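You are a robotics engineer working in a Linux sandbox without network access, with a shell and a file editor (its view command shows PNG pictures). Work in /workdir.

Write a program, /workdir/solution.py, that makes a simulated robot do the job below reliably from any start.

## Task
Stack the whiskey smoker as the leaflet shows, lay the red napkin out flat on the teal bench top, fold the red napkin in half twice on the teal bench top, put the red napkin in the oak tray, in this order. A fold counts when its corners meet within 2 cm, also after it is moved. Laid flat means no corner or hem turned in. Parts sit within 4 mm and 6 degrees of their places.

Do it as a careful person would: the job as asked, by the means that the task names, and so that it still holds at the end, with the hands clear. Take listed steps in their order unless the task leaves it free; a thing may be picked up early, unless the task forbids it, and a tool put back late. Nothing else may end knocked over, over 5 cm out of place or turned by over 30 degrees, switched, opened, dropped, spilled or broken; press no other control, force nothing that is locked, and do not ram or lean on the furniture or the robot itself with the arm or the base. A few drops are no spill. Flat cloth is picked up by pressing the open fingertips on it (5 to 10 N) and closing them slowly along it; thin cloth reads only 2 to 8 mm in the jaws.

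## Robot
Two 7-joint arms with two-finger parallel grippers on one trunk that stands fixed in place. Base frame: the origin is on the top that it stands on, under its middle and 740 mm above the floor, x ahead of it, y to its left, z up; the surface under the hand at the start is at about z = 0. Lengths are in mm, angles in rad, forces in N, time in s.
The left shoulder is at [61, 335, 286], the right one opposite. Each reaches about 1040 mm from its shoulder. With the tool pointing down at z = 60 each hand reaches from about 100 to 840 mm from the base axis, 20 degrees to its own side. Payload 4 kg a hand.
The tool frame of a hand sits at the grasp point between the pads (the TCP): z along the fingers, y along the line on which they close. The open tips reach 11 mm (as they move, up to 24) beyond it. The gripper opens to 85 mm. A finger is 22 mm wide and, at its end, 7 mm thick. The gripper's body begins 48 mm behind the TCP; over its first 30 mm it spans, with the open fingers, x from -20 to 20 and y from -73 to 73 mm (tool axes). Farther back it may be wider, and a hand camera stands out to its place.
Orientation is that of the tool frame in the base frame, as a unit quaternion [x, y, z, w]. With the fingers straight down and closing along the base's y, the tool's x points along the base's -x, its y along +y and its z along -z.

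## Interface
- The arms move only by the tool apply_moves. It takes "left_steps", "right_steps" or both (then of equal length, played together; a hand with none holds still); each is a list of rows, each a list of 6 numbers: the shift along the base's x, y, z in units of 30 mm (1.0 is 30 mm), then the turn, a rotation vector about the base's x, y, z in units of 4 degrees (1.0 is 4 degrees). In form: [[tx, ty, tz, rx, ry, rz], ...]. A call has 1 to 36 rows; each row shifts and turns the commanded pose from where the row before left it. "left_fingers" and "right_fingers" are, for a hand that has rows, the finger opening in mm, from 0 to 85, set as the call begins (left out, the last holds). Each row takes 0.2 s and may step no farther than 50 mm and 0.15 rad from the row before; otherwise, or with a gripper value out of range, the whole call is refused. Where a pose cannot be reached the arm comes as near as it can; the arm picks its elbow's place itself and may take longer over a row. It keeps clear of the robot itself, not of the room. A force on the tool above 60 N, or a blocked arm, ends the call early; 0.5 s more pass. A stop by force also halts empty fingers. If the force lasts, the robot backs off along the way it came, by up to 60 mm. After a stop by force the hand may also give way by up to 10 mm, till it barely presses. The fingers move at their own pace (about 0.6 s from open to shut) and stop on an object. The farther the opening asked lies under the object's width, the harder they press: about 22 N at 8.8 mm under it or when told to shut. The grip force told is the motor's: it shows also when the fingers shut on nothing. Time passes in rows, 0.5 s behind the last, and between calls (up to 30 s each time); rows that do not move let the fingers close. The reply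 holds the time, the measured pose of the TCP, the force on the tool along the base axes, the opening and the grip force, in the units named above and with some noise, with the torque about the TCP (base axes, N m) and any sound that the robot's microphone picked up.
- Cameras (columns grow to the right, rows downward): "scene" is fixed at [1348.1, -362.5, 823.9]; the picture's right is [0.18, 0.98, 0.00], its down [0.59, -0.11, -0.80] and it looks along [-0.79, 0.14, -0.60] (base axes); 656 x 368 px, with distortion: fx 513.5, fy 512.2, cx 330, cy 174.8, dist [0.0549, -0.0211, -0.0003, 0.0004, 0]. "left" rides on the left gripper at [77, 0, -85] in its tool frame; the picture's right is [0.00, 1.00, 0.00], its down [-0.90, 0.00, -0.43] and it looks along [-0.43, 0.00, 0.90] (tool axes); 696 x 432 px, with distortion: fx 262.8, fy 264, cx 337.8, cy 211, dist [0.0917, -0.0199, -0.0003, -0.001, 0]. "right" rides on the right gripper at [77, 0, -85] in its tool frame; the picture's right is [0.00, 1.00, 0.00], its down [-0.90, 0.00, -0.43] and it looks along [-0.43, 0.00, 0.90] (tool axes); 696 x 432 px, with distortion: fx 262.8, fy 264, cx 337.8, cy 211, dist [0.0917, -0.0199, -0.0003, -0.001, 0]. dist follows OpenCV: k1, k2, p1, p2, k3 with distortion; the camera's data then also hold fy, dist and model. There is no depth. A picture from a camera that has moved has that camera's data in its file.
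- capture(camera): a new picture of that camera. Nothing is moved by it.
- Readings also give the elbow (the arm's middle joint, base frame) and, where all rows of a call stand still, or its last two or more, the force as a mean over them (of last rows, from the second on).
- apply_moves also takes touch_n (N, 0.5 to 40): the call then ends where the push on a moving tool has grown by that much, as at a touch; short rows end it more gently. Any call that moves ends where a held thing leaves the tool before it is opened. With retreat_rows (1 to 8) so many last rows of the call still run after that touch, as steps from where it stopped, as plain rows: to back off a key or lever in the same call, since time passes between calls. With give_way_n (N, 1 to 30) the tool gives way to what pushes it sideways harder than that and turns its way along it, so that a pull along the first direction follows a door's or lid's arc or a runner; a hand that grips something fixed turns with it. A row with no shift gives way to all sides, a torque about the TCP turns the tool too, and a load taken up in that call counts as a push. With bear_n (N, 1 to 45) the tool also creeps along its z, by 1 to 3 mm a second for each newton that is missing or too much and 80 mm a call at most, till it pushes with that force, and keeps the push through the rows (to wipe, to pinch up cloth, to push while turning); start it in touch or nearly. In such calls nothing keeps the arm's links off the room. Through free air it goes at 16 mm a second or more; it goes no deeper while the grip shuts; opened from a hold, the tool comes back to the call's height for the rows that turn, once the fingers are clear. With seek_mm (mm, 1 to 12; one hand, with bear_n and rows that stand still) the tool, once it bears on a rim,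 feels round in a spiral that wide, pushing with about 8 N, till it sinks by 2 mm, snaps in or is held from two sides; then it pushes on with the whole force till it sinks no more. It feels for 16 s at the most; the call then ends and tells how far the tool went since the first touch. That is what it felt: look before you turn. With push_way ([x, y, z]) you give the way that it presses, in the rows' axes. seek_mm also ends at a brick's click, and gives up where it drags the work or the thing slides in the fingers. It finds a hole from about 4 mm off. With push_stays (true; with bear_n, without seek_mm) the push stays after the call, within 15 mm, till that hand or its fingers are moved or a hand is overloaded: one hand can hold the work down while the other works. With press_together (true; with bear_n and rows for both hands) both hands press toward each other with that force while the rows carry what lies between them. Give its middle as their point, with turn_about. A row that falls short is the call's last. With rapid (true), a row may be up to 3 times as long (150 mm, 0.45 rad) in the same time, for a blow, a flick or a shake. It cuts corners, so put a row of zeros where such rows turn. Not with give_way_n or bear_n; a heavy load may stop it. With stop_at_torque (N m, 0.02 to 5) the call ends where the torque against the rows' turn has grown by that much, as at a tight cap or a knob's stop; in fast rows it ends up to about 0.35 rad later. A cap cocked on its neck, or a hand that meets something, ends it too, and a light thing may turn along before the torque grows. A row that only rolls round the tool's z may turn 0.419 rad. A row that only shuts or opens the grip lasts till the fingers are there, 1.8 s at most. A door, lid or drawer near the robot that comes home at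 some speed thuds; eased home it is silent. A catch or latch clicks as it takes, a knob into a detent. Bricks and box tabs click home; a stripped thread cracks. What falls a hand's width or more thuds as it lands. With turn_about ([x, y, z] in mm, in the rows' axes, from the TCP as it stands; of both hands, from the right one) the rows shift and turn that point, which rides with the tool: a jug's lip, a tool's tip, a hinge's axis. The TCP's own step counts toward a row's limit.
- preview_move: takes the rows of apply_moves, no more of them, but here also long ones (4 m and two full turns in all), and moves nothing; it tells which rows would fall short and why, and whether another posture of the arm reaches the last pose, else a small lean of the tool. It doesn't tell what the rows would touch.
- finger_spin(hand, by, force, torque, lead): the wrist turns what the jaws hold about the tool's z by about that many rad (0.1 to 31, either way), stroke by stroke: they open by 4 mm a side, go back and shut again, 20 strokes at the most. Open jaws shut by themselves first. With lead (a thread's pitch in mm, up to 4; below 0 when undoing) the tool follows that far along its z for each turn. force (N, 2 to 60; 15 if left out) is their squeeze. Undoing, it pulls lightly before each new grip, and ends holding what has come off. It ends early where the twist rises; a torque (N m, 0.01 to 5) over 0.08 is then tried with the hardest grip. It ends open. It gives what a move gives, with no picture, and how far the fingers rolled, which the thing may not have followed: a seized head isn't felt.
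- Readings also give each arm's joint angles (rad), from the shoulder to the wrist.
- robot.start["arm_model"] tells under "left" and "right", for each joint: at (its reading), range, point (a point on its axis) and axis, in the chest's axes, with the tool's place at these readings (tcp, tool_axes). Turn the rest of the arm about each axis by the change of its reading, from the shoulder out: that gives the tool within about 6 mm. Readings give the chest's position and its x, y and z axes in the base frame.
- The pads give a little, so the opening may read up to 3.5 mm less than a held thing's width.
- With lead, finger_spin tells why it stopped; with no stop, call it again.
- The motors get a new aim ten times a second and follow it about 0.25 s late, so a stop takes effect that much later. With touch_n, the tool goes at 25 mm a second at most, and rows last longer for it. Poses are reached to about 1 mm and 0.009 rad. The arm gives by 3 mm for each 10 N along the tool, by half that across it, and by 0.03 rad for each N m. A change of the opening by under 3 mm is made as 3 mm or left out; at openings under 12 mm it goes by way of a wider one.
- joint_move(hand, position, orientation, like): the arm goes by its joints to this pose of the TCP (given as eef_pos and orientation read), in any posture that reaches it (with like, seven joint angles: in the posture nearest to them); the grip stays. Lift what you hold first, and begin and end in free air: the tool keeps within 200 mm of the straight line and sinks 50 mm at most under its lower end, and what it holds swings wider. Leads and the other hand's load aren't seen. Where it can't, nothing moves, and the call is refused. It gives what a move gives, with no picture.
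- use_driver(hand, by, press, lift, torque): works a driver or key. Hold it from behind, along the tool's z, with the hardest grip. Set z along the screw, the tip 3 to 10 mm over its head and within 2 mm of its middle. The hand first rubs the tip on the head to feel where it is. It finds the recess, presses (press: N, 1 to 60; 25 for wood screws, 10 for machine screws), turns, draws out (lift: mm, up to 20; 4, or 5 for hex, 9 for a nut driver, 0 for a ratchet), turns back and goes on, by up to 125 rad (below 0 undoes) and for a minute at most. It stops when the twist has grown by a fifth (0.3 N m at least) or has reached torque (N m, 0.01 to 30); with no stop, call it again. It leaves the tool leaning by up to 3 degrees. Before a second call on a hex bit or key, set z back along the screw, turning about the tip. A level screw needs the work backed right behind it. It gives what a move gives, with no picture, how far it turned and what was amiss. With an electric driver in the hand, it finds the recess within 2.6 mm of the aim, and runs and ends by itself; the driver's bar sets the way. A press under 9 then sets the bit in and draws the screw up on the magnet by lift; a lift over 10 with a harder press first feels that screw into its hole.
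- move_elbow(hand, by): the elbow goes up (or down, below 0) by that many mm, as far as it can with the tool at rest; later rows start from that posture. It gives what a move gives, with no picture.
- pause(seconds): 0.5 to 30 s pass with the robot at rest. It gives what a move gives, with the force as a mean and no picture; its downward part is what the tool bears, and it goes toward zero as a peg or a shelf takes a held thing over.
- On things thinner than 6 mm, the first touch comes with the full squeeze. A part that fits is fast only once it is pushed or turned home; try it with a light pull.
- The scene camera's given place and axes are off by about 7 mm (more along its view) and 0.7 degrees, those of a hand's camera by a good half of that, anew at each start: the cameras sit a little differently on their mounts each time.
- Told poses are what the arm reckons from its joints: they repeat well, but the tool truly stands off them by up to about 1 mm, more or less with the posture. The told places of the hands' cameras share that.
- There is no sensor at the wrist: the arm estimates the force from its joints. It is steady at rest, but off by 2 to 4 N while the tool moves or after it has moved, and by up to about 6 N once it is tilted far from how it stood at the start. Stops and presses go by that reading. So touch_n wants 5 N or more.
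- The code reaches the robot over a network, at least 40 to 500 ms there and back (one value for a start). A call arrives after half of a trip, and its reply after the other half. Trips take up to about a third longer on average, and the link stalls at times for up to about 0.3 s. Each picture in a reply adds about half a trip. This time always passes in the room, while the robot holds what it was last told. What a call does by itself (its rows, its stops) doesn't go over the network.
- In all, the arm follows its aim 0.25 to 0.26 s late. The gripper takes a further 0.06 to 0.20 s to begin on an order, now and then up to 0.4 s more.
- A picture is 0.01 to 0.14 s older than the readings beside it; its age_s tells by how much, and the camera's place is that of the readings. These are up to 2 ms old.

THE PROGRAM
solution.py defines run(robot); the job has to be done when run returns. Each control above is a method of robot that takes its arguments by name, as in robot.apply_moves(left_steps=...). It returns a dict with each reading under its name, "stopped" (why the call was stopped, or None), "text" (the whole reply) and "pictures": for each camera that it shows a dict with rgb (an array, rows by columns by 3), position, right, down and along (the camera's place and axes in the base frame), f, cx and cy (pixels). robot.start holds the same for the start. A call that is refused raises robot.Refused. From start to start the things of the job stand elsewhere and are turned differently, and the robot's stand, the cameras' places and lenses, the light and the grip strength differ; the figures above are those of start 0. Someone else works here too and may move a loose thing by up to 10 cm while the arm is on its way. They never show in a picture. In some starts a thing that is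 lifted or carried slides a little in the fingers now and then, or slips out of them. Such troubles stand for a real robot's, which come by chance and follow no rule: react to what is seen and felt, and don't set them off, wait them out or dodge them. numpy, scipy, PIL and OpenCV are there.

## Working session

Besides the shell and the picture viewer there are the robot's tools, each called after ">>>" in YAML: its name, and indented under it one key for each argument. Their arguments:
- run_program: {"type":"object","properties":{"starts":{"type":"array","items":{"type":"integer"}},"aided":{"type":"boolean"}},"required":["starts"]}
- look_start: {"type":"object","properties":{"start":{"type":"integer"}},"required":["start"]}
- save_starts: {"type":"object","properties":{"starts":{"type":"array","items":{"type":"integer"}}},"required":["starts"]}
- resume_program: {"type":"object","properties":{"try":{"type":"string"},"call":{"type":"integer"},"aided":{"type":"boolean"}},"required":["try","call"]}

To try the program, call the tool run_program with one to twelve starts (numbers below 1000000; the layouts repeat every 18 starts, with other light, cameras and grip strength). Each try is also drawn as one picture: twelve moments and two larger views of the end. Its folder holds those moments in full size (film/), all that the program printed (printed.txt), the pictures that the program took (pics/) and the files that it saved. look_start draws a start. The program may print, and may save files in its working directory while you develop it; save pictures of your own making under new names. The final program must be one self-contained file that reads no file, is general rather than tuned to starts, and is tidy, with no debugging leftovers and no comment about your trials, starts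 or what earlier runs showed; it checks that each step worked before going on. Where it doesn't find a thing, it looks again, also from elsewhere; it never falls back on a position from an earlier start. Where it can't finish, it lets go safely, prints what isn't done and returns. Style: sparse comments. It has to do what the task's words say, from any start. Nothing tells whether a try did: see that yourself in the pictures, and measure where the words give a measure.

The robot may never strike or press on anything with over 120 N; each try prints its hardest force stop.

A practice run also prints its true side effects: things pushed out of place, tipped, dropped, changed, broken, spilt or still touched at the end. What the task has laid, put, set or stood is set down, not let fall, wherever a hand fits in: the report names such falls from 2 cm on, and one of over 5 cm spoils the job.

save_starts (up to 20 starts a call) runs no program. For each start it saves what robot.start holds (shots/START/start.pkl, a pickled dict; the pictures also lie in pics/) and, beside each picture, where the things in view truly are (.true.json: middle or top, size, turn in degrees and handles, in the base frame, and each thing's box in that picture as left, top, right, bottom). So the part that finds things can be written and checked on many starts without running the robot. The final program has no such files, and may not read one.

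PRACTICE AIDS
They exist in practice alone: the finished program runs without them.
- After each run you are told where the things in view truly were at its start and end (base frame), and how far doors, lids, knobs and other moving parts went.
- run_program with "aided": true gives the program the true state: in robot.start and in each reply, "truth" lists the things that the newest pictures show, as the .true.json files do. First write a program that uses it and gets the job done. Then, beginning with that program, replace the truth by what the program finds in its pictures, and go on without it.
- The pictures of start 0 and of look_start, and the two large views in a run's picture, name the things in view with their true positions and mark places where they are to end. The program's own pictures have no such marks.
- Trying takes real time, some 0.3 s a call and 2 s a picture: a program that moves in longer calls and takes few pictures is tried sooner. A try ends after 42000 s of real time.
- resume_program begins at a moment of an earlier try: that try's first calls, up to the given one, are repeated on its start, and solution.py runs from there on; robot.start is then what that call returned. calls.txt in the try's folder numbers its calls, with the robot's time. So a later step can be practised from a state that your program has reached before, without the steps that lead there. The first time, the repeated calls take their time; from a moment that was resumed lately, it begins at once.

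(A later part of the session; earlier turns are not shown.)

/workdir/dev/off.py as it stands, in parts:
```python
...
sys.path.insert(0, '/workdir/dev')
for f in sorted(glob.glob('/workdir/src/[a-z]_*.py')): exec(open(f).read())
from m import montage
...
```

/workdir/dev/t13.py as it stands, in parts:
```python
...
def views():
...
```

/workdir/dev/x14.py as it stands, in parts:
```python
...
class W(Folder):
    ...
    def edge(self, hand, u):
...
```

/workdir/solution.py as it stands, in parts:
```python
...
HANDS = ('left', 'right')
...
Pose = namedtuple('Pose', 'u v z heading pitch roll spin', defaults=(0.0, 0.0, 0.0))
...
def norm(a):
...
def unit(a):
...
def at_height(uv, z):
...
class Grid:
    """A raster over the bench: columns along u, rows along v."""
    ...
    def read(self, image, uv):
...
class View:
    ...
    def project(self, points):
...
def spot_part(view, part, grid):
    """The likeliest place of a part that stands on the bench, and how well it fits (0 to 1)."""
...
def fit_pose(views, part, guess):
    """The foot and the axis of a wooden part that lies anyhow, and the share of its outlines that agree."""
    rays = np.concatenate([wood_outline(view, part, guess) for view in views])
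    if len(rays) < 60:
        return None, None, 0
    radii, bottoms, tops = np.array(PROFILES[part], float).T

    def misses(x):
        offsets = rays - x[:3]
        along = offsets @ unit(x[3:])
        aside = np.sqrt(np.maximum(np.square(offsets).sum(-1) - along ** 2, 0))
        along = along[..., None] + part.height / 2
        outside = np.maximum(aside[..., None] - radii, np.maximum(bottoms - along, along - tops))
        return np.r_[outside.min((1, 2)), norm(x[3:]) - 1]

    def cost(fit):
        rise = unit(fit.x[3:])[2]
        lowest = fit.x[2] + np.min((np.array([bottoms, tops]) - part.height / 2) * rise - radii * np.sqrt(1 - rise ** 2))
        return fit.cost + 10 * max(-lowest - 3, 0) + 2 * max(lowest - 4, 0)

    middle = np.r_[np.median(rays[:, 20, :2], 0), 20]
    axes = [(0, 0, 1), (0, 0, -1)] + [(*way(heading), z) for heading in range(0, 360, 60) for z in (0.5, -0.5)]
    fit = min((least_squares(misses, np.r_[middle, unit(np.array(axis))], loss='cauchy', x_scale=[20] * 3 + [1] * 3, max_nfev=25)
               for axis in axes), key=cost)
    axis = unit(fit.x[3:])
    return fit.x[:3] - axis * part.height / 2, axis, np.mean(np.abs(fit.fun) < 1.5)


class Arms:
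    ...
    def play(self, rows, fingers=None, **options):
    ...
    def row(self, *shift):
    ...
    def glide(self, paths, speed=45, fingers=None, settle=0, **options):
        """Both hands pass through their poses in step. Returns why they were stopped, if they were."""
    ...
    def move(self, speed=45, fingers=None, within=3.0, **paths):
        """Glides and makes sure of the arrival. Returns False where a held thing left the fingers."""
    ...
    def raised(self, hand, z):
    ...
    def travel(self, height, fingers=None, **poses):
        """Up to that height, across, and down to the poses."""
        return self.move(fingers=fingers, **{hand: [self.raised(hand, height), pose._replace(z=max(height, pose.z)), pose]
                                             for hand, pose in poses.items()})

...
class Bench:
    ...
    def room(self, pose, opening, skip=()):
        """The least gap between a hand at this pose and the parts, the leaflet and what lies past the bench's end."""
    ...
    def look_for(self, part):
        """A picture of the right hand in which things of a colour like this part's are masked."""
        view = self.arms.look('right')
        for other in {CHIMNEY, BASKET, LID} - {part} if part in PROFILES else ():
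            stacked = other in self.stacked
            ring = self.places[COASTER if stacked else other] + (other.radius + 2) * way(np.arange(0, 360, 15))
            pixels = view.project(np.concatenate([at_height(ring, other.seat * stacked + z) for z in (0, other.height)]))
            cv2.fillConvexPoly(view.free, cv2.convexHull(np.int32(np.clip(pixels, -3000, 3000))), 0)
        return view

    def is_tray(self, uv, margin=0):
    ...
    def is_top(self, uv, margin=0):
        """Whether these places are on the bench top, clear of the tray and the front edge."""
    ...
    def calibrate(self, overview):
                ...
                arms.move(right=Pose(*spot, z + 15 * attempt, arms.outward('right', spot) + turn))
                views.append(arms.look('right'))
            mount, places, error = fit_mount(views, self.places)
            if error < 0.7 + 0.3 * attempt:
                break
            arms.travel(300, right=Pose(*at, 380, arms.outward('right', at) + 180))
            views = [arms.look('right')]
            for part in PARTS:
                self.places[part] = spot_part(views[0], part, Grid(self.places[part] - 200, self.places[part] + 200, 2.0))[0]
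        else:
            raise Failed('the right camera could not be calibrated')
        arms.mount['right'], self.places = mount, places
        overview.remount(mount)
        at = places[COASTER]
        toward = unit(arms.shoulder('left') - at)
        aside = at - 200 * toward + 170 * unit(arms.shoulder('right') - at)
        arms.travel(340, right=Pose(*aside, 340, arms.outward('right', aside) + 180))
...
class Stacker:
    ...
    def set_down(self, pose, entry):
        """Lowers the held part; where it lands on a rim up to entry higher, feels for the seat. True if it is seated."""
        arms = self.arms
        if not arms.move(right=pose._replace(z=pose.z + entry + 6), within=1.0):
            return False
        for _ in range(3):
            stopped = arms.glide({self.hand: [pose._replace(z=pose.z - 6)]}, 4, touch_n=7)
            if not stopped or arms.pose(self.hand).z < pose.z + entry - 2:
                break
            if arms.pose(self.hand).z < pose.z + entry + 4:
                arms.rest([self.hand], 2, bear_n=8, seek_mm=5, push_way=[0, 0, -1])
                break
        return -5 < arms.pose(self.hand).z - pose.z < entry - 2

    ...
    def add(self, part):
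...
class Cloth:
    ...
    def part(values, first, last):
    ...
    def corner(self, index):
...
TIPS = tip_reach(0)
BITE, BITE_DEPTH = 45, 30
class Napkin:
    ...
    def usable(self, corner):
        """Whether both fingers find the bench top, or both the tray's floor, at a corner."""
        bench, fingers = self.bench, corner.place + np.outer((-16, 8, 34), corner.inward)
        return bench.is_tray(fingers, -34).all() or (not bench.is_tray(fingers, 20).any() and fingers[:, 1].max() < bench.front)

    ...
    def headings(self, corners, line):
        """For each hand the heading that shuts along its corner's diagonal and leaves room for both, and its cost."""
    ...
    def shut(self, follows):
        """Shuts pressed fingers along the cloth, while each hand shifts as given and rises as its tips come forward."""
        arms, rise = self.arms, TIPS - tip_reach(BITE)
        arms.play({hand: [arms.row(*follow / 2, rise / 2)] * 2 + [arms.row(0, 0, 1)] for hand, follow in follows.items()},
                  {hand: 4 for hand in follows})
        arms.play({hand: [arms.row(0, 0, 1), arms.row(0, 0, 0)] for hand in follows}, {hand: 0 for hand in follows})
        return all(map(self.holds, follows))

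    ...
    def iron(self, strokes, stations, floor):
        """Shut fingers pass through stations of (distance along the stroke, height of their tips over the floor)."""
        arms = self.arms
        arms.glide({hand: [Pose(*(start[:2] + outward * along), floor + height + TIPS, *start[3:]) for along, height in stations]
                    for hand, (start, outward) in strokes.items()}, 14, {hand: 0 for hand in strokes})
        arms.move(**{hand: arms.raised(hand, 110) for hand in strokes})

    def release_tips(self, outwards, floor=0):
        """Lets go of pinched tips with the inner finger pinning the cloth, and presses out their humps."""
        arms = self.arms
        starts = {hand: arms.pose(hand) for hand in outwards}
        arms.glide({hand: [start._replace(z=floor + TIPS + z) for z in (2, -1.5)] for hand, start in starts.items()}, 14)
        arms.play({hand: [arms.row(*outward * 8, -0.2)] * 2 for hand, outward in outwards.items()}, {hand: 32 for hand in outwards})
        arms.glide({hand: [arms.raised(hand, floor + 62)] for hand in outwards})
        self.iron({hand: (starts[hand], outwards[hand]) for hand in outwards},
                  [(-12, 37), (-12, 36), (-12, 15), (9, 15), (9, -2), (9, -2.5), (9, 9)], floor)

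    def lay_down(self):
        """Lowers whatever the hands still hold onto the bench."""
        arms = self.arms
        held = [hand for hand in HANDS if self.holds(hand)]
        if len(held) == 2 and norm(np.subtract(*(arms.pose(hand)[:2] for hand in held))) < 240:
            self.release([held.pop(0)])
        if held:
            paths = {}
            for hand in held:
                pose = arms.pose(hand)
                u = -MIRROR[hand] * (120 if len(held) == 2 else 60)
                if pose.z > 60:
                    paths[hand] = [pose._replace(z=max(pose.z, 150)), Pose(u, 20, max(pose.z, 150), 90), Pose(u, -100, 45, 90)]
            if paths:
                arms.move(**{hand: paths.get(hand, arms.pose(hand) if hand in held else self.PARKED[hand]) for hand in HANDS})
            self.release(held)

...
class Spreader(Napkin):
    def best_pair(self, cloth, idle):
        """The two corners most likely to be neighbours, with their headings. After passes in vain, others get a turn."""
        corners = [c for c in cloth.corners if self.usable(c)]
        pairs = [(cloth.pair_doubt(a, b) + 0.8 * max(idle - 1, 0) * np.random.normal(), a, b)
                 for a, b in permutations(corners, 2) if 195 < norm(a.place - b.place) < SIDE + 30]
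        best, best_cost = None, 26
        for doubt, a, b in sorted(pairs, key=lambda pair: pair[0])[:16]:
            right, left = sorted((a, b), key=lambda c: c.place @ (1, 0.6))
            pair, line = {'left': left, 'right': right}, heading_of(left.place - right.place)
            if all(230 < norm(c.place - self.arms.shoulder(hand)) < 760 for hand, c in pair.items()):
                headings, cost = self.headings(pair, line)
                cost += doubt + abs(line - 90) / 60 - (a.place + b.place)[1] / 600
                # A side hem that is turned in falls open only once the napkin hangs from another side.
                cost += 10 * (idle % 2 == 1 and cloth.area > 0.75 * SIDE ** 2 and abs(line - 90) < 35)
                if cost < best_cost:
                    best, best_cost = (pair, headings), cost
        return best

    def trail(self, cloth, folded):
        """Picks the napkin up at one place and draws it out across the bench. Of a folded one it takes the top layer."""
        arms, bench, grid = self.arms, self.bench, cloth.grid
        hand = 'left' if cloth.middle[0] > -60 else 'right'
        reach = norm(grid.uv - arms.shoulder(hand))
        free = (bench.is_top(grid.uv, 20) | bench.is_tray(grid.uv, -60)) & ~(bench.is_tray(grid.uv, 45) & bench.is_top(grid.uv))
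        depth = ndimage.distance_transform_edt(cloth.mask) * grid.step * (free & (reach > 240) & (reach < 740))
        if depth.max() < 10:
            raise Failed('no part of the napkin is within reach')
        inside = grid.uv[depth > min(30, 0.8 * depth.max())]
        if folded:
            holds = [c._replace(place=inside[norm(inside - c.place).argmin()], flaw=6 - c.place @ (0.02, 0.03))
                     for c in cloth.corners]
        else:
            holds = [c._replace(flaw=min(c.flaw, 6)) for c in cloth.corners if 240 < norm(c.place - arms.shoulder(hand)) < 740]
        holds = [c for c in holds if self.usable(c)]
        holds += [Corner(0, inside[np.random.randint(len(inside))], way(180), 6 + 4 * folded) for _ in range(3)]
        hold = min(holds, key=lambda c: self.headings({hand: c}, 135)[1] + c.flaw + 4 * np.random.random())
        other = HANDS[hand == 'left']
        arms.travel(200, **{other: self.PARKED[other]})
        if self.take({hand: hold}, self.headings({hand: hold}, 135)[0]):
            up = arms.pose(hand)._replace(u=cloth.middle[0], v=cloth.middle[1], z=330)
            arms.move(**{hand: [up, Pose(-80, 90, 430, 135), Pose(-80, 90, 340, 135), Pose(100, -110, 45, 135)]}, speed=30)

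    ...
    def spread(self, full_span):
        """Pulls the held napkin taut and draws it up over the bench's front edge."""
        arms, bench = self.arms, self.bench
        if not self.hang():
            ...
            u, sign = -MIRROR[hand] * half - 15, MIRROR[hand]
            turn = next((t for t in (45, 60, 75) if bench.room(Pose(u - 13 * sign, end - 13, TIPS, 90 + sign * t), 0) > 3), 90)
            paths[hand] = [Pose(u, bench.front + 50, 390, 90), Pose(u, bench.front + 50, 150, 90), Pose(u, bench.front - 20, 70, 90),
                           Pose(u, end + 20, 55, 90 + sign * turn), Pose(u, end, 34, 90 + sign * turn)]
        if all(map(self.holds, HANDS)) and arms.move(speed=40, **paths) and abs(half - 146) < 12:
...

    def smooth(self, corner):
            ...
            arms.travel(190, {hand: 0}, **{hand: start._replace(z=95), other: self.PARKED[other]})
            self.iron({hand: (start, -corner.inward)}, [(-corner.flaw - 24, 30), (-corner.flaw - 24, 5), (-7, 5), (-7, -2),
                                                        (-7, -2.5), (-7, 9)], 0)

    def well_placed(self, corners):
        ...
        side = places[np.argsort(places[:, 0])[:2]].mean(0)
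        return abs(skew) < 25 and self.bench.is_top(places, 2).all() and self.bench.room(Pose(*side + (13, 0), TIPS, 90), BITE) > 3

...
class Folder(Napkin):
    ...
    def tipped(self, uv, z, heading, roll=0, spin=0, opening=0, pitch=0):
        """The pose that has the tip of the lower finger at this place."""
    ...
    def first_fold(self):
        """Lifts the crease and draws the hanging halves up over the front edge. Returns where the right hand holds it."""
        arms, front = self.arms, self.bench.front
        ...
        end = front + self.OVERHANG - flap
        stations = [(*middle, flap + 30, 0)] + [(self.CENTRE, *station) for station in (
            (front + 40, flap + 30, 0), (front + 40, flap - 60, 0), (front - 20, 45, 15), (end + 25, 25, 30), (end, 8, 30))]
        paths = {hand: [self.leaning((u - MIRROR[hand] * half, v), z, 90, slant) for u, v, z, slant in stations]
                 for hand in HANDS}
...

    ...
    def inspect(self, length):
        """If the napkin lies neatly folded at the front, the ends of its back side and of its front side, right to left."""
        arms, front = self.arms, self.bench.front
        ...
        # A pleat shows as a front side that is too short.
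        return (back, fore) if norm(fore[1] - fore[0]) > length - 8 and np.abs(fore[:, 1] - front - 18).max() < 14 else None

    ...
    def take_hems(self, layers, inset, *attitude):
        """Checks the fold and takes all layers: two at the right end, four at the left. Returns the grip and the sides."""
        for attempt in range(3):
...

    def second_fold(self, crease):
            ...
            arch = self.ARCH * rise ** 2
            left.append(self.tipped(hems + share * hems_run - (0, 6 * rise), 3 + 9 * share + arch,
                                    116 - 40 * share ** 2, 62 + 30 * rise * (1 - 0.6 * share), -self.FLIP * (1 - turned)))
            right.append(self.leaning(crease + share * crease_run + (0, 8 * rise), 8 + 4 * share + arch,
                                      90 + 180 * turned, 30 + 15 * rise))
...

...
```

```bash
cd /workdir; cat src/[a-z]_*.py > /tmp/before.py; cat > dev/wrap.py <<'E'
import glob,re
manual={
"""        return bench.is_tray(fingers, -34).all() or (not bench.is_tray(fingers, 20).any() and fingers[:, 1].max() < bench.front)""":
"""        return (bench.is_tray(fingers, -34).all()
                or not bench.is_tray(fingers, 20).any() and fingers[:, 1].max() < bench.front)""",
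"""        free = (bench.is_top(grid.uv, 20) | bench.is_tray(grid.uv, -60)) & ~(bench.is_tray(grid.uv, 45) & bench.is_top(grid.uv))""":
"""        free = ((bench.is_top(grid.uv, 20) | bench.is_tray(grid.uv, -60))
                & ~(bench.is_tray(grid.uv, 45) & bench.is_top(grid.uv)))""",
"""        return abs(skew) < 25 and self.bench.is_top(places, 2).all() and self.bench.room(Pose(*side + (13, 0), TIPS, 90), BITE) > 3""":
"""        return (abs(skew) < 25 and self.bench.is_top(places, 2).all()
                and self.bench.room(Pose(*side + (13, 0), TIPS, 90), BITE) > 3)""",
"""        return (back, fore) if norm(fore[1] - fore[0]) > length - 8 and np.abs(fore[:, 1] - front - 18).max() < 14 else None""":
"""        neat = norm(fore[1] - fore[0]) > length - 8 and np.abs(fore[:, 1] - front - 18).max() < 14
        return (back, fore) if neat else None""",
"""        lowest = fit.x[2] + np.min((np.array([bottoms, tops]) - part.height / 2) * rise - radii * np.sqrt(1 - rise ** 2))""":
"""        rims = (np.array([bottoms, tops]) - part.height / 2) * rise - radii * np.sqrt(1 - rise ** 2)
        lowest = fit.x[2] + rims.min()""",
"""    fit = min((least_squares(misses, np.r_[middle, unit(np.array(axis))], loss='cauchy', x_scale=[20] * 3 + [1] * 3, max_nfev=25)
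               for axis in axes), key=cost)""":
"""    fit = min((least_squares(misses, np.r_[middle, unit(np.array(axis))], loss='cauchy', max_nfev=25,
                             x_scale=[20] * 3 + [1] * 3) for axis in axes), key=cost)""",
"""        return self.move(fingers=fingers, **{hand: [self.raised(hand, height), pose._replace(z=max(height, pose.z)), pose]
                                             for hand, pose in poses.items()})""":
"""        paths = {hand: [self.raised(hand, height), pose._replace(z=max(height, pose.z)), pose]
                 for hand, pose in poses.items()}
        return self.move(fingers=fingers, **paths)""",
"""                self.places[part] = spot_part(views[0], part, Grid(self.places[part] - 200, self.places[part] + 200, 2.0))[0]""":
"""                around = Grid(self.places[part] - 200, self.places[part] + 200, 2.0)
                self.places[part] = spot_part(views[0], part, around)[0]""",
"""        arms.play({hand: [arms.row(*follow / 2, rise / 2)] * 2 + [arms.row(0, 0, 1)] for hand, follow in follows.items()},
                  {hand: 4 for hand in follows})""":
"""        arms.play({hand: [arms.row(*follow / 2, rise / 2)] * 2 + [arms.row(0, 0, 1)]
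                   for hand, follow in follows.items()}, {hand: 4 for hand in follows})""",
"""        arms.glide({hand: [Pose(*(start[:2] + outward * along), floor + height + TIPS, *start[3:]) for along, height in stations]
                    for hand, (start, outward) in strokes.items()}, 14, {hand: 0 for hand in strokes})""":
"""        paths = {hand: [Pose(*(start[:2] + outward * along), floor + height + TIPS, *start[3:])
                        for along, height in stations] for hand, (start, outward) in strokes.items()}
        arms.glide(paths, 14, {hand: 0 for hand in strokes})""",
"""        arms.glide({hand: [start._replace(z=floor + TIPS + z) for z in (2, -1.5)] for hand, start in starts.items()}, 14)""":
"""        arms.glide({hand: [starts[hand]._replace(z=floor + TIPS + z) for z in (2, -1.5)] for hand in starts}, 14)""",
"""            paths[hand] = [Pose(u, bench.front + 50, 390, 90), Pose(u, bench.front + 50, 150, 90), Pose(u, bench.front - 20, 70, 90),
                           Pose(u, end + 20, 55, 90 + sign * turn), Pose(u, end, 34, 90 + sign * turn)]""":
"""            paths[hand] = [Pose(u, bench.front + gap, z, 90) for gap, z in ((50, 390), (50, 150), (-20, 70))]
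            paths[hand] += [Pose(u, end + 20, 55, 90 + sign * turn), Pose(u, end, 34, 90 + sign * turn)]""",
"""            turn = next((t for t in (45, 60, 75) if bench.room(Pose(u - 13 * sign, end - 13, TIPS, 90 + sign * t), 0) > 3), 90)""":
"""            turn = next((t for t in (45, 60, 75)
                         if bench.room(Pose(u - 13 * sign, end - 13, TIPS, 90 + sign * t), 0) > 3), 90)""",
"""            self.iron({hand: (start, -corner.inward)}, [(-corner.flaw - 24, 30), (-corner.flaw - 24, 5), (-7, 5), (-7, -2),
                                                        (-7, -2.5), (-7, 9)], 0)""":
"""            self.iron({hand: (start, -corner.inward)},
                      [(-corner.flaw - 24, 30), (-corner.flaw - 24, 5), (-7, 5), (-7, -2), (-7, -2.5), (-7, 9)], 0)""",
"""        stations = [(*middle, flap + 30, 0)] + [(self.CENTRE, *station) for station in (
            (front + 40, flap + 30, 0), (front + 40, flap - 60, 0), (front - 20, 45, 15), (end + 25, 25, 30), (end, 8, 30))]""":
"""        stations = [(*middle, flap + 30, 0)] + [(self.CENTRE, *station) for station in (
            (front + 40, flap + 30, 0), (front + 40, flap - 60, 0), (front - 20, 45, 15),
            (end + 25, 25, 30), (end, 8, 30))]""",
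"""            left.append(self.tipped(hems + share * hems_run - (0, 6 * rise), 3 + 9 * share + arch,
                                    116 - 40 * share ** 2, 62 + 30 * rise * (1 - 0.6 * share), -self.FLIP * (1 - turned)))""":
"""            left.append(self.tipped(hems + share * hems_run - (0, 6 * rise), 3 + 9 * share + arch,
                                    116 - 40 * share ** 2, 62 + 30 * rise * (1 - 0.6 * share),
                                    -self.FLIP * (1 - turned)))""",
"""                arms.move(**{hand: paths.get(hand, arms.pose(hand) if hand in held else self.PARKED[hand]) for hand in HANDS})""":
"""                arms.move(**{hand: paths.get(hand, arms.pose(hand) if hand in held else self.PARKED[hand])
                             for hand in HANDS})""",
"""            arms.move(**{hand: [up, Pose(-80, 90, 430, 135), Pose(-80, 90, 340, 135), Pose(100, -110, 45, 135)]}, speed=30)""":
"""            path = [up, Pose(-80, 90, 430, 135), Pose(-80, 90, 340, 135), Pose(100, -110, 45, 135)]
            arms.move(speed=30, **{hand: path})""",
"""            pixels = view.project(np.concatenate([at_height(ring, other.seat * stacked + z) for z in (0, other.height)]))""":
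"""            pixels = view.project(np.vstack([at_height(ring, other.seat * stacked + z) for z in (0, other.height)]))""",
'"""Lowers the held part; where it lands on a rim up to entry higher, feels for the seat. True if it is seated."""':
'"""Lowers the held part, and feels for the seat if it lands on a rim entry higher. True if it is seated."""',
'"""The two corners most likely to be neighbours, with their headings. After passes in vain, others get a turn."""':
'"""The likeliest neighbouring corners, with their headings. After passes in vain, others get a turn."""',
'"""Picks the napkin up at one place and draws it out across the bench. Of a folded one it takes the top layer."""':
'"""Picks the napkin up at one place and draws it out across the bench; a folded one by its top layer."""',
'"""Lifts the crease and draws the hanging halves up over the front edge. Returns where the right hand holds it."""':
'"""Lifts the crease and draws the hanging halves up over the front edge. Returns the right hand\'s hold."""',
'"""If the napkin lies neatly folded at the front, the ends of its back side and of its front side, right to left."""':
'"""If the napkin lies neatly folded at the front, the ends of its back and front sides, right to left."""',
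'"""Checks the fold and takes all layers: two at the right end, four at the left. Returns the grip and the sides."""':
'"""Checks the fold and takes all layers: two at the right end, four at the left. Returns grip and sides."""',
}
def wrap(line):
    stack=[];best=None
    for i,c in enumerate(line[:120]):
        if c in '([{': stack.append(i)
        elif c in ')]}': stack.pop()
        elif c==' ' and stack and i>50 and stack[-1]+1+len(line)-i-1<=120:
            kind=0 if line[i:].startswith(' for ') else 0.2 if line[i:].startswith(' if ') else 0.5 if line[i-1]==',' else None
            if kind is not None:
                k=(len(stack)+kind,abs(i-85))
                if best is None or k<best[0]: best=(k,i,stack[-1])
    return line[:best[1]]+'\n'+' '*(best[2]+1)+line[best[1]+1:]
used=set()
for p in sorted(glob.glob('/workdir/src/[a-z]_*.py')):
    s=open(p).read()
    for a,b in manual.items():
        if a in s: s=s.replace(a,b); used.add(a)
    out=[]
    for l in s.split('\n'):
        if len(l)>120: l=wrap(l); print(l)
        out.append(l)
    open(p,'w').write('\n'.join(out))
print('unused',[a[:60] for a in manual if a not in used])
E
python3 dev/wrap.py; cat src/[a-z]_*.py > solution.py; python3 dev/names.py; python3 - <<'E'
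import ast,difflib
a,b=(ast.unparse(ast.parse(open(f).read())).split('\n') for f in ('/tmp/before.py','/workdir/solution.py'))
for l in difflib.unified_diff(a,b,n=0,lineterm=''):
    if l[0]=='+' and '"""' not in l: print(l[:170])
E
wc -l solution.py; awk 'length>120' solution.py | wc -l
```

```text
            poses = [Pose(*(at - gap * way(heading)), z, heading) for gap in (90, 40, -10, -50)
                     for z in (110, 140, 170, 200)]
            room = min(self.bench.room(self.backed(pose, back), Stacker.opening(2 * radius), [part])
                       for back in (0, 35, 70))
                path = [self.backed(pose, 70), pose._replace(z=165),
                        end._replace(z=165, pitch=pose.pitch), end._replace(z=75)]
        self.corners = [self.corner(i) for i in np.nonzero(peaks)[0]
                        if not self.part(self.hidden, i - 15, i + 15).any()]
        arms.play({hand: [arms.row(*outward * 8, -0.2)] * 2 for hand, outward in outwards.items()},
                  {hand: 32 for hand in outwards})
                    paths[hand] = [pose._replace(z=max(pose.z, 150)),
                                   Pose(u, 20, max(pose.z, 150), 90), Pose(u, -100, 45, 90)]
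            holds = [c._replace(flaw=min(c.flaw, 6))
                     for c in cloth.corners if 240 < norm(c.place - arms.shoulder(hand)) < 740]
        starts = [Pose(*corner.place, TIPS, heading_of(corner.inward) + turn)
                  for turn in (90, 270, 135, 225, 45, 315, 180)]
        arms.move(left=[pose._replace(u=pose.u + 10, z=pose.z + 8), pose._replace(u=pose.u + 12, z=120)],
                  speed=15, within=8)
            arms.travel(200, {'left': 85}, left=Pose(centre[0] - 70, centre[1] + shift, z, 90, -5),
                        right=self.PARKED['right'])
unused []
undefined: [] unused: []
unknown attrs: [] unused defs: ['misses', 'pusher']
+++ 
+        rims = (np.array([bottoms, tops]) - part.height / 2) * rise - radii * np.sqrt(1 - rise ** 2)
+        lowest = fit.x[2] + rims.min()
+    fit = min((least_squares(misses, np.r_[middle, unit(np.array(axis))], loss='cauchy', max_nfev=25, x_scale=[20] * 3 + [1] * 3) for axis in axes), key=cost)
+        paths = {hand: [self.raised(hand, height), pose._replace(z=max(height, pose.z)), pose] for hand, pose in poses.items()}
+        return self.move(fingers=fingers, **paths)
+            pixels = view.project(np.vstack([at_height(ring, other.seat * stacked + z) for z in (0, other.height)]))
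+                around = Grid(self.places[part] - 200, self.places[part] + 200, 2.0)
+                self.places[part] = spot_part(views[0], part, around)[0]
+        paths = {hand: [Pose(*start[:2] + outward * along, floor + height + TIPS, *start[3:]) for along, height in stations] for hand, (start, outward) in strokes.items(
+        arms.glide(paths, 14, {hand: 0 for hand in strokes})
+        arms.glide({hand: [starts[hand]._replace(z=floor + TIPS + z) for z in (2, -1.5)] for hand in starts}, 14)
+            path = [up, Pose(-80, 90, 430, 135), Pose(-80, 90, 340, 135), Pose(100, -110, 45, 135)]
+            arms.move(speed=30, **{hand: path})
+            paths[hand] = [Pose(u, bench.front + gap, z, 90) for gap, z in ((50, 390), (50, 150), (-20, 70))]
+            paths[hand] += [Pose(u, end + 20, 55, 90 + sign * turn), Pose(u, end, 34, 90 + sign * turn)]
+        neat = norm(fore[1] - fore[0]) > length - 8 and np.abs(fore[:, 1] - front - 18).max() < 14
+        return (back, fore) if neat else None
1648 solution.py
0
```

>>> run_program:
  starts: [142,143,144,145,146,147,148,149,150,151,152,153]

```text
start 142: the program ran to its end; ended at 345 s after 192 calls; force stops 0; side effects: none; picture: runs/058_start142/film.png
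truly, at the start (base frame, mm): slate coaster middle [662.0, -182.0, 9.0], turned 110.0 degrees; tasting glass middle [762.0, -348.0, 33.0], turned 119.0 degrees; smoker chimney middle [638.0, -471.0, 18.0], turned 158.0 degrees; chip basket middle [429.0, -332.0, 12.0], turned 121.0 degrees; smoker lid middle [466.0, -236.0, 16.0], turned 144.0 degrees; red napkin middle [398.0, -69.0, 21.0], its own corners [[453.0, -134.0, 1.0], [340.0, -124.0, 1.0], [337.0, 47.0, 1.0], [497.0, -27.0, 1.0]], 31% lying open; teal bench top top [318.0, -177.0, 0.0], turned 135.0 degrees; leaflet middle [401.0, -543.0, 133.0], turned 144.0 degrees
truly, at the end (base frame, mm): slate coaster middle [709.0, -228.0, 9.0], turned 114.0 degrees; tasting glass middle [709.0, -228.0, 44.0], turned 138.0 degrees; smoker chimney middle [709.0, -228.0, 87.0], turned 180.0 degrees; smoker lid middle [709.0, -228.0, 121.0], turned 140.0 degrees; red napkin middle [161.0, 144.0, 9.0], its own corners [[52.0, 139.0, 15.0], [48.0, 141.0, 7.0], [48.0, 139.0, 12.0], [52.0, 140.0, 15.0]], 26% lying open; teal bench top top [318.0, -177.0, 0.0], turned 135.0 degrees; tray top [173.0, 152.0, 6.0], turned 135.0 degrees; oak tray middle [173.0, 152.0, 13.0], turned 135.0 degrees; leaflet middle [401.0, -543.0, 133.0], turned 144.0 degrees
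done

start 143: the program ran to its end; ended at 395 s after 196 calls; force stops 0; side effects: none; picture: runs/058_start143/film.png
truly, at the start (base frame, mm): slate coaster middle [623.0, -128.0, 9.0], turned 158.0 degrees; tasting glass middle [736.0, -229.0, 33.0], turned 124.0 degrees; smoker chimney middle [683.0, -404.0, 18.0], turned 156.0 degrees; chip basket middle [641.0, -323.0, 12.0], turned 97.0 degrees; smoker lid middle [551.0, -269.0, 16.0], turned 104.0 degrees; red napkin middle [398.0, -69.0, 21.0], its own corners [[453.0, -134.0, 1.0], [340.0, -124.0, 1.0], [337.0, 47.0, 1.0], [497.0, -27.0, 1.0]], 31% lying open; teal bench top top [318.0, -177.0, 0.0], turned 135.0 degrees; leaflet middle [413.0, -463.0, 133.0], turned 128.0 degrees; oak tray middle [173.0, 152.0, 13.0], turned 135.0 degrees
truly, at the end (base frame, mm): slate coaster middle [715.0, -220.0, 9.0], turned 156.0 degrees; tasting glass middle [714.0, -219.0, 44.0], turned 133.0 degrees; smoker chimney middle [714.0, -219.0, 87.0], turned 173.0 degrees; smoker lid middle [714.0, -219.0, 121.0], turned 107.0 degrees; red napkin middle [157.0, 149.0, 9.0], its own corners [[47.0, 145.0, 14.0], [45.0, 147.0, 7.0], [47.0, 147.0, 9.0], [50.0, 148.0, 13.0]], 25% lying open; teal bench top top [318.0, -177.0, 0.0], turned 135.0 degrees; tray top [173.0, 152.0, 6.0], turned 135.0 degrees; oak tray middle [173.0, 152.0, 13.0], turned 135.0 degrees; leaflet middle [413.0, -463.0, 133.0], turned 128.0 degrees
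done

start 144: the program ran to its end; ended at 358 s after 209 calls; force stops 0; side effects: none; picture: runs/058_start144/film.png
truly, at the start (base frame, mm): slate coaster middle [655.0, -147.0, 9.0], turned 132.0 degrees; tasting glass middle [657.0, -323.0, 33.0], turned 142.0 degrees; smoker chimney middle [587.0, -459.0, 18.0], turned 145.0 degrees; chip basket middle [500.0, -401.0, 12.0], turned 111.0 degrees; smoker lid middle [518.0, -288.0, 16.0], turned 101.0 degrees; red napkin middle [398.0, -69.0, 21.0], its own corners [[453.0, -134.0, 1.0], [340.0, -124.0, 1.0], [337.0, 47.0, 1.0], [497.0, -27.0, 1.0]], 31% lying open; teal bench top top [318.0, -177.0, 0.0], turned 135.0 degrees; leaflet middle [433.0, -564.0, 133.0], turned 133.0 degrees
truly, at the end (base frame, mm): slate coaster middle [722.0, -216.0, 9.0], turned 134.0 degrees; tasting glass middle [721.0, -215.0, 44.0], turned 161.0 degrees; smoker chimney middle [722.0, -216.0, 87.0], turned 169.0 degrees; smoker lid middle [722.0, -216.0, 121.0], turned 105.0 degrees; red napkin middle [157.0, 150.0, 9.0], its own corners [[47.0, 145.0, 15.0], [43.0, 144.0, 7.0], [47.0, 143.0, 8.0], [49.0, 148.0, 15.0]], 26% lying open; teal bench top top [318.0, -177.0, 0.0], turned 135.0 degrees; tray top [173.0, 152.0, 6.0], turned 135.0 degrees; oak tray middle [173.0, 152.0, 13.0], turned 135.0 degrees; leaflet middle [433.0, -564.0, 133.0], turned 133.0 degrees
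done

start 145: the program ran to its end; ended at 354 s after 200 calls; force stops 0; side effects: none; picture: runs/058_start145/film.png
truly, at the start (base frame, mm): slate coaster middle [656.0, -227.0, 9.0], turned 155.0 degrees; tasting glass middle [729.0, -394.0, 33.0], turned 121.0 degrees; smoker chimney middle [650.0, -440.0, 18.0], turned 133.0 degrees; chip basket middle [570.0, -326.0, 12.0], turned 152.0 degrees; smoker lid middle [516.0, -246.0, 16.0], turned 134.0 degrees; red napkin middle [398.0, -69.0, 21.0], its own corners [[453.0, -134.0, 1.0], [340.0, -124.0, 1.0], [337.0, 47.0, 1.0], [497.0, -27.0, 1.0]], 31% lying open; teal bench top top [318.0, -177.0, 0.0], turned 135.0 degrees; leaflet middle [406.0, -484.0, 133.0], turned 150.0 degrees
truly, at the end (base frame, mm): slate coaster middle [683.0, -254.0, 9.0], turned 154.0 degrees; tasting glass middle [682.0, -253.0, 44.0], turned 135.0 degrees; smoker chimney middle [683.0, -253.0, 87.0], turned 107.0 degrees; smoker lid middle [683.0, -253.0, 121.0], turned 134.0 degrees; red napkin middle [156.0, 147.0, 9.0], its own corners [[48.0, 148.0, 13.0], [44.0, 151.0, 7.0], [44.0, 151.0, 10.0], [45.0, 150.0, 13.0]], 25% lying open; teal bench top top [318.0, -177.0, 0.0], turned 135.0 degrees; tray top [173.0, 152.0, 6.0], turned 135.0 degrees; oak tray middle [173.0, 152.0, 13.0], turned 135.0 degrees; leaflet middle [406.0, -484.0, 133.0], turned 150.0 degrees
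done

start 146: the program ran to its end; ended at 336 s after 193 calls; force stops 0; side effects: none; picture: runs/058_start146/film.png
truly, at the start (base frame, mm): slate coaster middle [586.0, -248.0, 9.0], turned 144.0 degrees; tasting glass middle [740.0, -219.0, 33.0], turned 102.0 degrees; smoker chimney middle [705.0, -340.0, 18.0], turned 163.0 degrees; chip basket middle [564.0, -416.0, 12.0], turned 151.0 degrees; smoker lid middle [467.0, -295.0, 16.0], turned 140.0 degrees; red napkin middle [398.0, -69.0, 21.0], its own corners [[453.0, -134.0, 1.0], [340.0, -124.0, 1.0], [337.0, 47.0, 1.0], [497.0, -27.0, 1.0]], 31% lying open; teal bench top top [318.0, -177.0, 0.0], turned 135.0 degrees; tray top [173.0, 152.0, 6.0], turned 135.0 degrees; leaflet middle [442.0, -504.0, 133.0], turned 134.0 degrees; oak tray middle [173.0, 152.0, 13.0], turned 135.0 degrees
truly, at the end (base frame, mm): slate coaster middle [599.0, -328.0, 9.0], turned 144.0 degrees; tasting glass middle [599.0, -327.0, 44.0], turned 101.0 degrees; smoker chimney middle [600.0, -327.0, 87.0], turned 165.0 degrees; smoker lid middle [600.0, -326.0, 121.0], turned 120.0 degrees; red napkin middle [168.0, 149.0, 9.0], its own corners [[60.0, 138.0, 12.0], [55.0, 142.0, 7.0], [55.0, 141.0, 8.0], [61.0, 140.0, 12.0]], 26% lying open; teal bench top top [318.0, -177.0, 0.0], turned 135.0 degrees; tray top [173.0, 152.0, 6.0], turned 135.0 degrees; oak tray middle [173.0, 152.0, 13.0], turned 135.0 degrees; leaflet middle [442.0, -504.0, 133.0], turned 134.0 degrees
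done

start 147: the program ran to its end; ended at 402 s after 202 calls; force stops 0; side effects: none; picture: runs/058_start147/film.png
truly, at the start (base frame, mm): slate coaster middle [594.0, -215.0, 9.0], turned 125.0 degrees; tasting glass middle [728.0, -304.0, 33.0], turned 160.0 degrees; smoker chimney middle [594.0, -460.0, 18.0], turned 141.0 degrees; chip basket middle [562.0, -324.0, 12.0], turned 134.0 degrees; smoker lid middle [469.0, -297.0, 16.0], turned 124.0 degrees; red napkin middle [398.0, -69.0, 21.0], its own corners [[453.0, -134.0, 1.0], [340.0, -124.0, 1.0], [337.0, 47.0, 1.0], [497.0, -27.0, 1.0]], 31% lying open; teal bench top top [318.0, -177.0, 0.0], turned 135.0 degrees; tray top [173.0, 152.0, 6.0], turned 135.0 degrees; leaflet middle [454.0, -549.0, 133.0], turned 138.0 degrees; oak tray middle [173.0, 152.0, 13.0], turned 135.0 degrees
truly, at the end (base frame, mm): slate coaster middle [671.0, -265.0, 9.0], turned 131.0 degrees; tasting glass middle [670.0, -264.0, 44.0], turned 149.0 degrees; smoker chimney middle [670.0, -264.0, 87.0], turned 162.0 degrees; smoker lid middle [670.0, -265.0, 121.0], turned 121.0 degrees; red napkin middle [165.0, 148.0, 12.0], its own corners [[58.0, 136.0, 12.0], [53.0, 137.0, 7.0], [54.0, 138.0, 8.0], [57.0, 142.0, 12.0]], 24% lying open; teal bench top top [318.0, -177.0, 0.0], turned 135.0 degrees; tray top [173.0, 152.0, 6.0], turned 135.0 degrees; oak tray middle [173.0, 152.0, 13.0], turned 135.0 degrees; leaflet middle [454.0, -549.0, 133.0], turned 138.0 degrees
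done

start 148: the program ran to its end; ended at 1236 s after 724 calls; force stops 0; side effects: none; picture: runs/058_start148/film.png
truly, at the start (base frame, mm): slate coaster middle [608.0, -103.0, 9.0], turned 152.0 degrees; tasting glass middle [677.0, -320.0, 33.0], turned 103.0 degrees; smoker chimney middle [632.0, -406.0, 18.0], turned 133.0 degrees; chip basket middle [544.0, -330.0, 12.0], turned 156.0 degrees; smoker lid middle [520.0, -261.0, 16.0], turned 128.0 degrees; red napkin middle [398.0, -69.0, 21.0], its own corners [[453.0, -134.0, 1.0], [340.0, -124.0, 1.0], [337.0, 47.0, 1.0], [497.0, -27.0, 1.0]], 31% lying open; teal bench top top [318.0, -177.0, 0.0], turned 135.0 degrees; tray top [173.0, 152.0, 6.0], turned 135.0 degrees; leaflet middle [463.0, -500.0, 133.0], turned 138.0 degrees; oak tray middle [173.0, 152.0, 13.0], turned 135.0 degrees
truly, at the end (base frame, mm): slate coaster middle [720.0, -216.0, 9.0], turned 149.0 degrees; tasting glass middle [720.0, -215.0, 44.0], turned 123.0 degrees; smoker chimney middle [721.0, -216.0, 87.0], turned 150.0 degrees; smoker lid middle [721.0, -216.0, 121.0], turned 128.0 degrees; red napkin middle [413.0, -79.0, 2.0], its own corners [[645.0, -76.0, 1.0], [399.0, 143.0, 1.0], [201.0, -91.0, 4.0], [407.0, -291.0, 14.0]], 92% lying open; teal bench top top [318.0, -177.0, 0.0], turned 135.0 degrees; tray top [173.0, 152.0, 6.0], turned 135.0 degrees; leaflet middle [463.0, -500.0, 133.0], turned 138.0 degrees; oak tray middle [173.0, 152.0, 13.0], turned 135.0 degrees
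not done: laying out, folding and stowing the napkin (the napkin could not be laid flat)

start 149: the program ran to its end; ended at 370 s after 185 calls; force stops 0; side effects: none; picture: runs/058_start149/film.png
truly, at the start (base frame, mm): slate coaster middle [605.0, -286.0, 9.0], turned 135.0 degrees; tasting glass middle [713.0, -185.0, 33.0], turned 155.0 degrees; smoker chimney middle [722.0, -340.0, 18.0], turned 115.0 degrees; chip basket middle [506.0, -394.0, 12.0], turned 141.0 degrees; smoker lid middle [399.0, -268.0, 16.0], turned 101.0 degrees; red napkin middle [398.0, -69.0, 21.0], its own corners [[453.0, -134.0, 1.0], [340.0, -124.0, 1.0], [337.0, 47.0, 1.0], [497.0, -27.0, 1.0]], 31% lying open; teal bench top top [318.0, -177.0, 0.0], turned 135.0 degrees; tray top [173.0, 152.0, 6.0], turned 135.0 degrees; leaflet middle [446.0, -565.0, 133.0], turned 136.0 degrees; oak tray middle [173.0, 152.0, 13.0], turned 135.0 degrees
truly, at the end (base frame, mm): slate coaster middle [600.0, -327.0, 9.0], turned 138.0 degrees; tasting glass middle [601.0, -326.0, 44.0], turned 150.0 degrees; smoker chimney middle [601.0, -326.0, 87.0], turned 116.0 degrees; smoker lid middle [601.0, -327.0, 121.0], turned 91.0 degrees; red napkin middle [163.0, 146.0, 9.0], its own corners [[56.0, 139.0, 15.0], [50.0, 144.0, 7.0], [50.0, 141.0, 12.0], [60.0, 145.0, 15.0]], 26% lying open; teal bench top top [318.0, -177.0, 0.0], turned 135.0 degrees; tray top [173.0, 152.0, 6.0], turned 135.0 degrees; oak tray middle [173.0, 152.0, 13.0], turned 135.0 degrees; leaflet middle [446.0, -565.0, 133.0], turned 136.0 degrees
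done

start 150: the program ran to its end; ended at 408 s after 234 calls; force stops 0; side effects: none; picture: runs/058_start150/film.png
truly, at the start (base frame, mm): slate coaster middle [628.0, -165.0, 9.0], turned 156.0 degrees; tasting glass middle [683.0, -300.0, 33.0], turned 114.0 degrees; smoker chimney middle [544.0, -460.0, 18.0], turned 120.0 degrees; chip basket middle [558.0, -264.0, 12.0], turned 144.0 degrees; smoker lid middle [464.0, -252.0, 16.0], turned 141.0 degrees; red napkin middle [398.0, -69.0, 21.0], its own corners [[453.0, -134.0, 1.0], [340.0, -124.0, 1.0], [337.0, 47.0, 1.0], [497.0, -27.0, 1.0]], 31% lying open; teal bench top top [318.0, -177.0, 0.0], turned 135.0 degrees; tray top [173.0, 152.0, 6.0], turned 135.0 degrees; leaflet middle [375.0, -519.0, 133.0], turned 133.0 degrees
truly, at the end (base frame, mm): slate coaster middle [700.0, -237.0, 9.0], turned 157.0 degrees; tasting glass middle [699.0, -236.0, 44.0], turned 130.0 degrees; smoker chimney middle [699.0, -235.0, 87.0], turned 144.0 degrees; smoker lid middle [699.0, -235.0, 121.0], turned 139.0 degrees; red napkin middle [160.0, 149.0, 9.0], its own corners [[51.0, 142.0, 11.0], [47.0, 148.0, 7.0], [52.0, 141.0, 8.0], [50.0, 141.0, 10.0]], 26% lying open; teal bench top top [318.0, -177.0, 0.0], turned 135.0 degrees; tray top [173.0, 152.0, 6.0], turned 135.0 degrees; oak tray middle [173.0, 152.0, 13.0], turned 135.0 degrees; leaflet middle [375.0, -519.0, 133.0], turned 133.0 degrees
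done

start 151: the program ran to its end; ended at 473 s after 251 calls; force stops 0; side effects: none; picture: runs/058_start151/film.png
truly, at the start (base frame, mm): slate coaster middle [639.0, -242.0, 9.0], turned 113.0 degrees; tasting glass middle [731.0, -381.0, 33.0], turned 100.0 degrees; smoker chimney middle [627.0, -449.0, 18.0], turned 112.0 degrees; chip basket middle [468.0, -405.0, 12.0], turned 164.0 degrees; smoker lid middle [520.0, -307.0, 16.0], turned 143.0 degrees; red napkin middle [398.0, -69.0, 21.0], its own corners [[453.0, -134.0, 1.0], [340.0, -124.0, 1.0], [337.0, 47.0, 1.0], [497.0, -27.0, 1.0]], 31% lying open; teal bench top top [318.0, -177.0, 0.0], turned 135.0 degrees; tray top [173.0, 152.0, 6.0], turned 135.0 degrees; leaflet middle [423.0, -569.0, 133.0], turned 132.0 degrees
truly, at the end (base frame, mm): slate coaster middle [669.0, -269.0, 9.0], turned 115.0 degrees; tasting glass middle [669.0, -269.0, 44.0], turned 115.0 degrees; smoker chimney middle [669.0, -269.0, 87.0], turned 30.0 degrees; smoker lid middle [668.0, -269.0, 121.0], turned 161.0 degrees; red napkin middle [157.0, 144.0, 9.0], its own corners [[49.0, 143.0, 17.0], [44.0, 151.0, 7.0], [44.0, 150.0, 8.0], [50.0, 152.0, 15.0]], 26% lying open; teal bench top top [318.0, -177.0, 0.0], turned 135.0 degrees; tray top [173.0, 152.0, 6.0], turned 135.0 degrees; oak tray middle [173.0, 152.0, 13.0], turned 135.0 degrees; leaflet middle [423.0, -570.0, 133.0], turned 132.0 degrees
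done

start 152: the program ran to its end; ended at 815 s after 493 calls; force stops 0; side effects: none; picture: runs/058_start152/film.png
truly, at the start (base frame, mm): slate coaster middle [615.0, -169.0, 9.0], turned 105.0 degrees; tasting glass middle [660.0, -326.0, 33.0], turned 145.0 degrees; smoker chimney middle [619.0, -434.0, 18.0], turned 102.0 degrees; chip basket middle [572.0, -353.0, 12.0], turned 145.0 degrees; smoker lid middle [507.0, -329.0, 16.0], turned 115.0 degrees; red napkin middle [398.0, -69.0, 21.0], its own corners [[453.0, -134.0, 1.0], [340.0, -124.0, 1.0], [337.0, 47.0, 1.0], [497.0, -27.0, 1.0]], 31% lying open; teal bench top top [318.0, -177.0, 0.0], turned 135.0 degrees; tray top [173.0, 152.0, 6.0], turned 135.0 degrees; leaflet middle [452.0, -515.0, 133.0], turned 131.0 degrees
truly, at the end (base frame, mm): slate coaster middle [691.0, -244.0, 9.0], turned 102.0 degrees; tasting glass middle [690.0, -244.0, 44.0], turned 157.0 degrees; smoker chimney middle [690.0, -244.0, 87.0], turned 120.0 degrees; smoker lid middle [690.0, -245.0, 121.0], turned 122.0 degrees; red napkin middle [386.0, -65.0, 1.0], its own corners [[409.0, -297.0, 1.0], [198.0, -83.0, 18.0], [371.0, 164.0, 1.0], [611.0, -50.0, 1.0]], 97% lying open; teal bench top top [318.0, -177.0, 0.0], turned 135.0 degrees; tray top [173.0, 152.0, 6.0], turned 135.0 degrees; oak tray middle [173.0, 152.0, 13.0], turned 135.0 degrees
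not done: laying out, folding and stowing the napkin (the napkin could not be laid flat)

start 153: the program ran to its end; ended at 374 s after 194 calls; force stops 0; side effects: none; picture: runs/058_start153/film.png
truly, at the start (base frame, mm): slate coaster middle [608.0, -182.0, 9.0], turned 149.0 degrees; tasting glass middle [710.0, -270.0, 33.0], turned 125.0 degrees; smoker chimney middle [676.0, -435.0, 18.0], turned 150.0 degrees; chip basket middle [588.0, -384.0, 12.0], turned 102.0 degrees; smoker lid middle [518.0, -325.0, 16.0], turned 137.0 degrees; red napkin middle [398.0, -69.0, 21.0], its own corners [[453.0, -134.0, 1.0], [340.0, -124.0, 1.0], [337.0, 47.0, 1.0], [497.0, -27.0, 1.0]], 31% lying open; teal bench top top [318.0, -177.0, 0.0], turned 135.0 degrees; tray top [173.0, 152.0, 6.0], turned 135.0 degrees; leaflet middle [444.0, -537.0, 133.0], turned 119.0 degrees; oak tray middle [173.0, 152.0, 13.0], turned 135.0 degrees
truly, at the end (base frame, mm): slate coaster middle [680.0, -253.0, 9.0], turned 150.0 degrees; tasting glass middle [679.0, -253.0, 44.0], turned 135.0 degrees; smoker chimney middle [680.0, -252.0, 87.0], turned 167.0 degrees; smoker lid middle [680.0, -252.0, 121.0], turned 143.0 degrees; red napkin middle [160.0, 136.0, 9.0], its own corners [[49.0, 136.0, 12.0], [49.0, 136.0, 7.0], [49.0, 135.0, 7.0], [54.0, 137.0, 10.0]], 25% lying open; teal bench top top [318.0, -177.0, 0.0], turned 135.0 degrees; tray top [173.0, 152.0, 6.0], turned 135.0 degrees; oak tray middle [173.0, 152.0, 13.0], turned 135.0 degrees; leaflet middle [444.0, -537.0, 133.0], turned 119.0 degrees
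done
```

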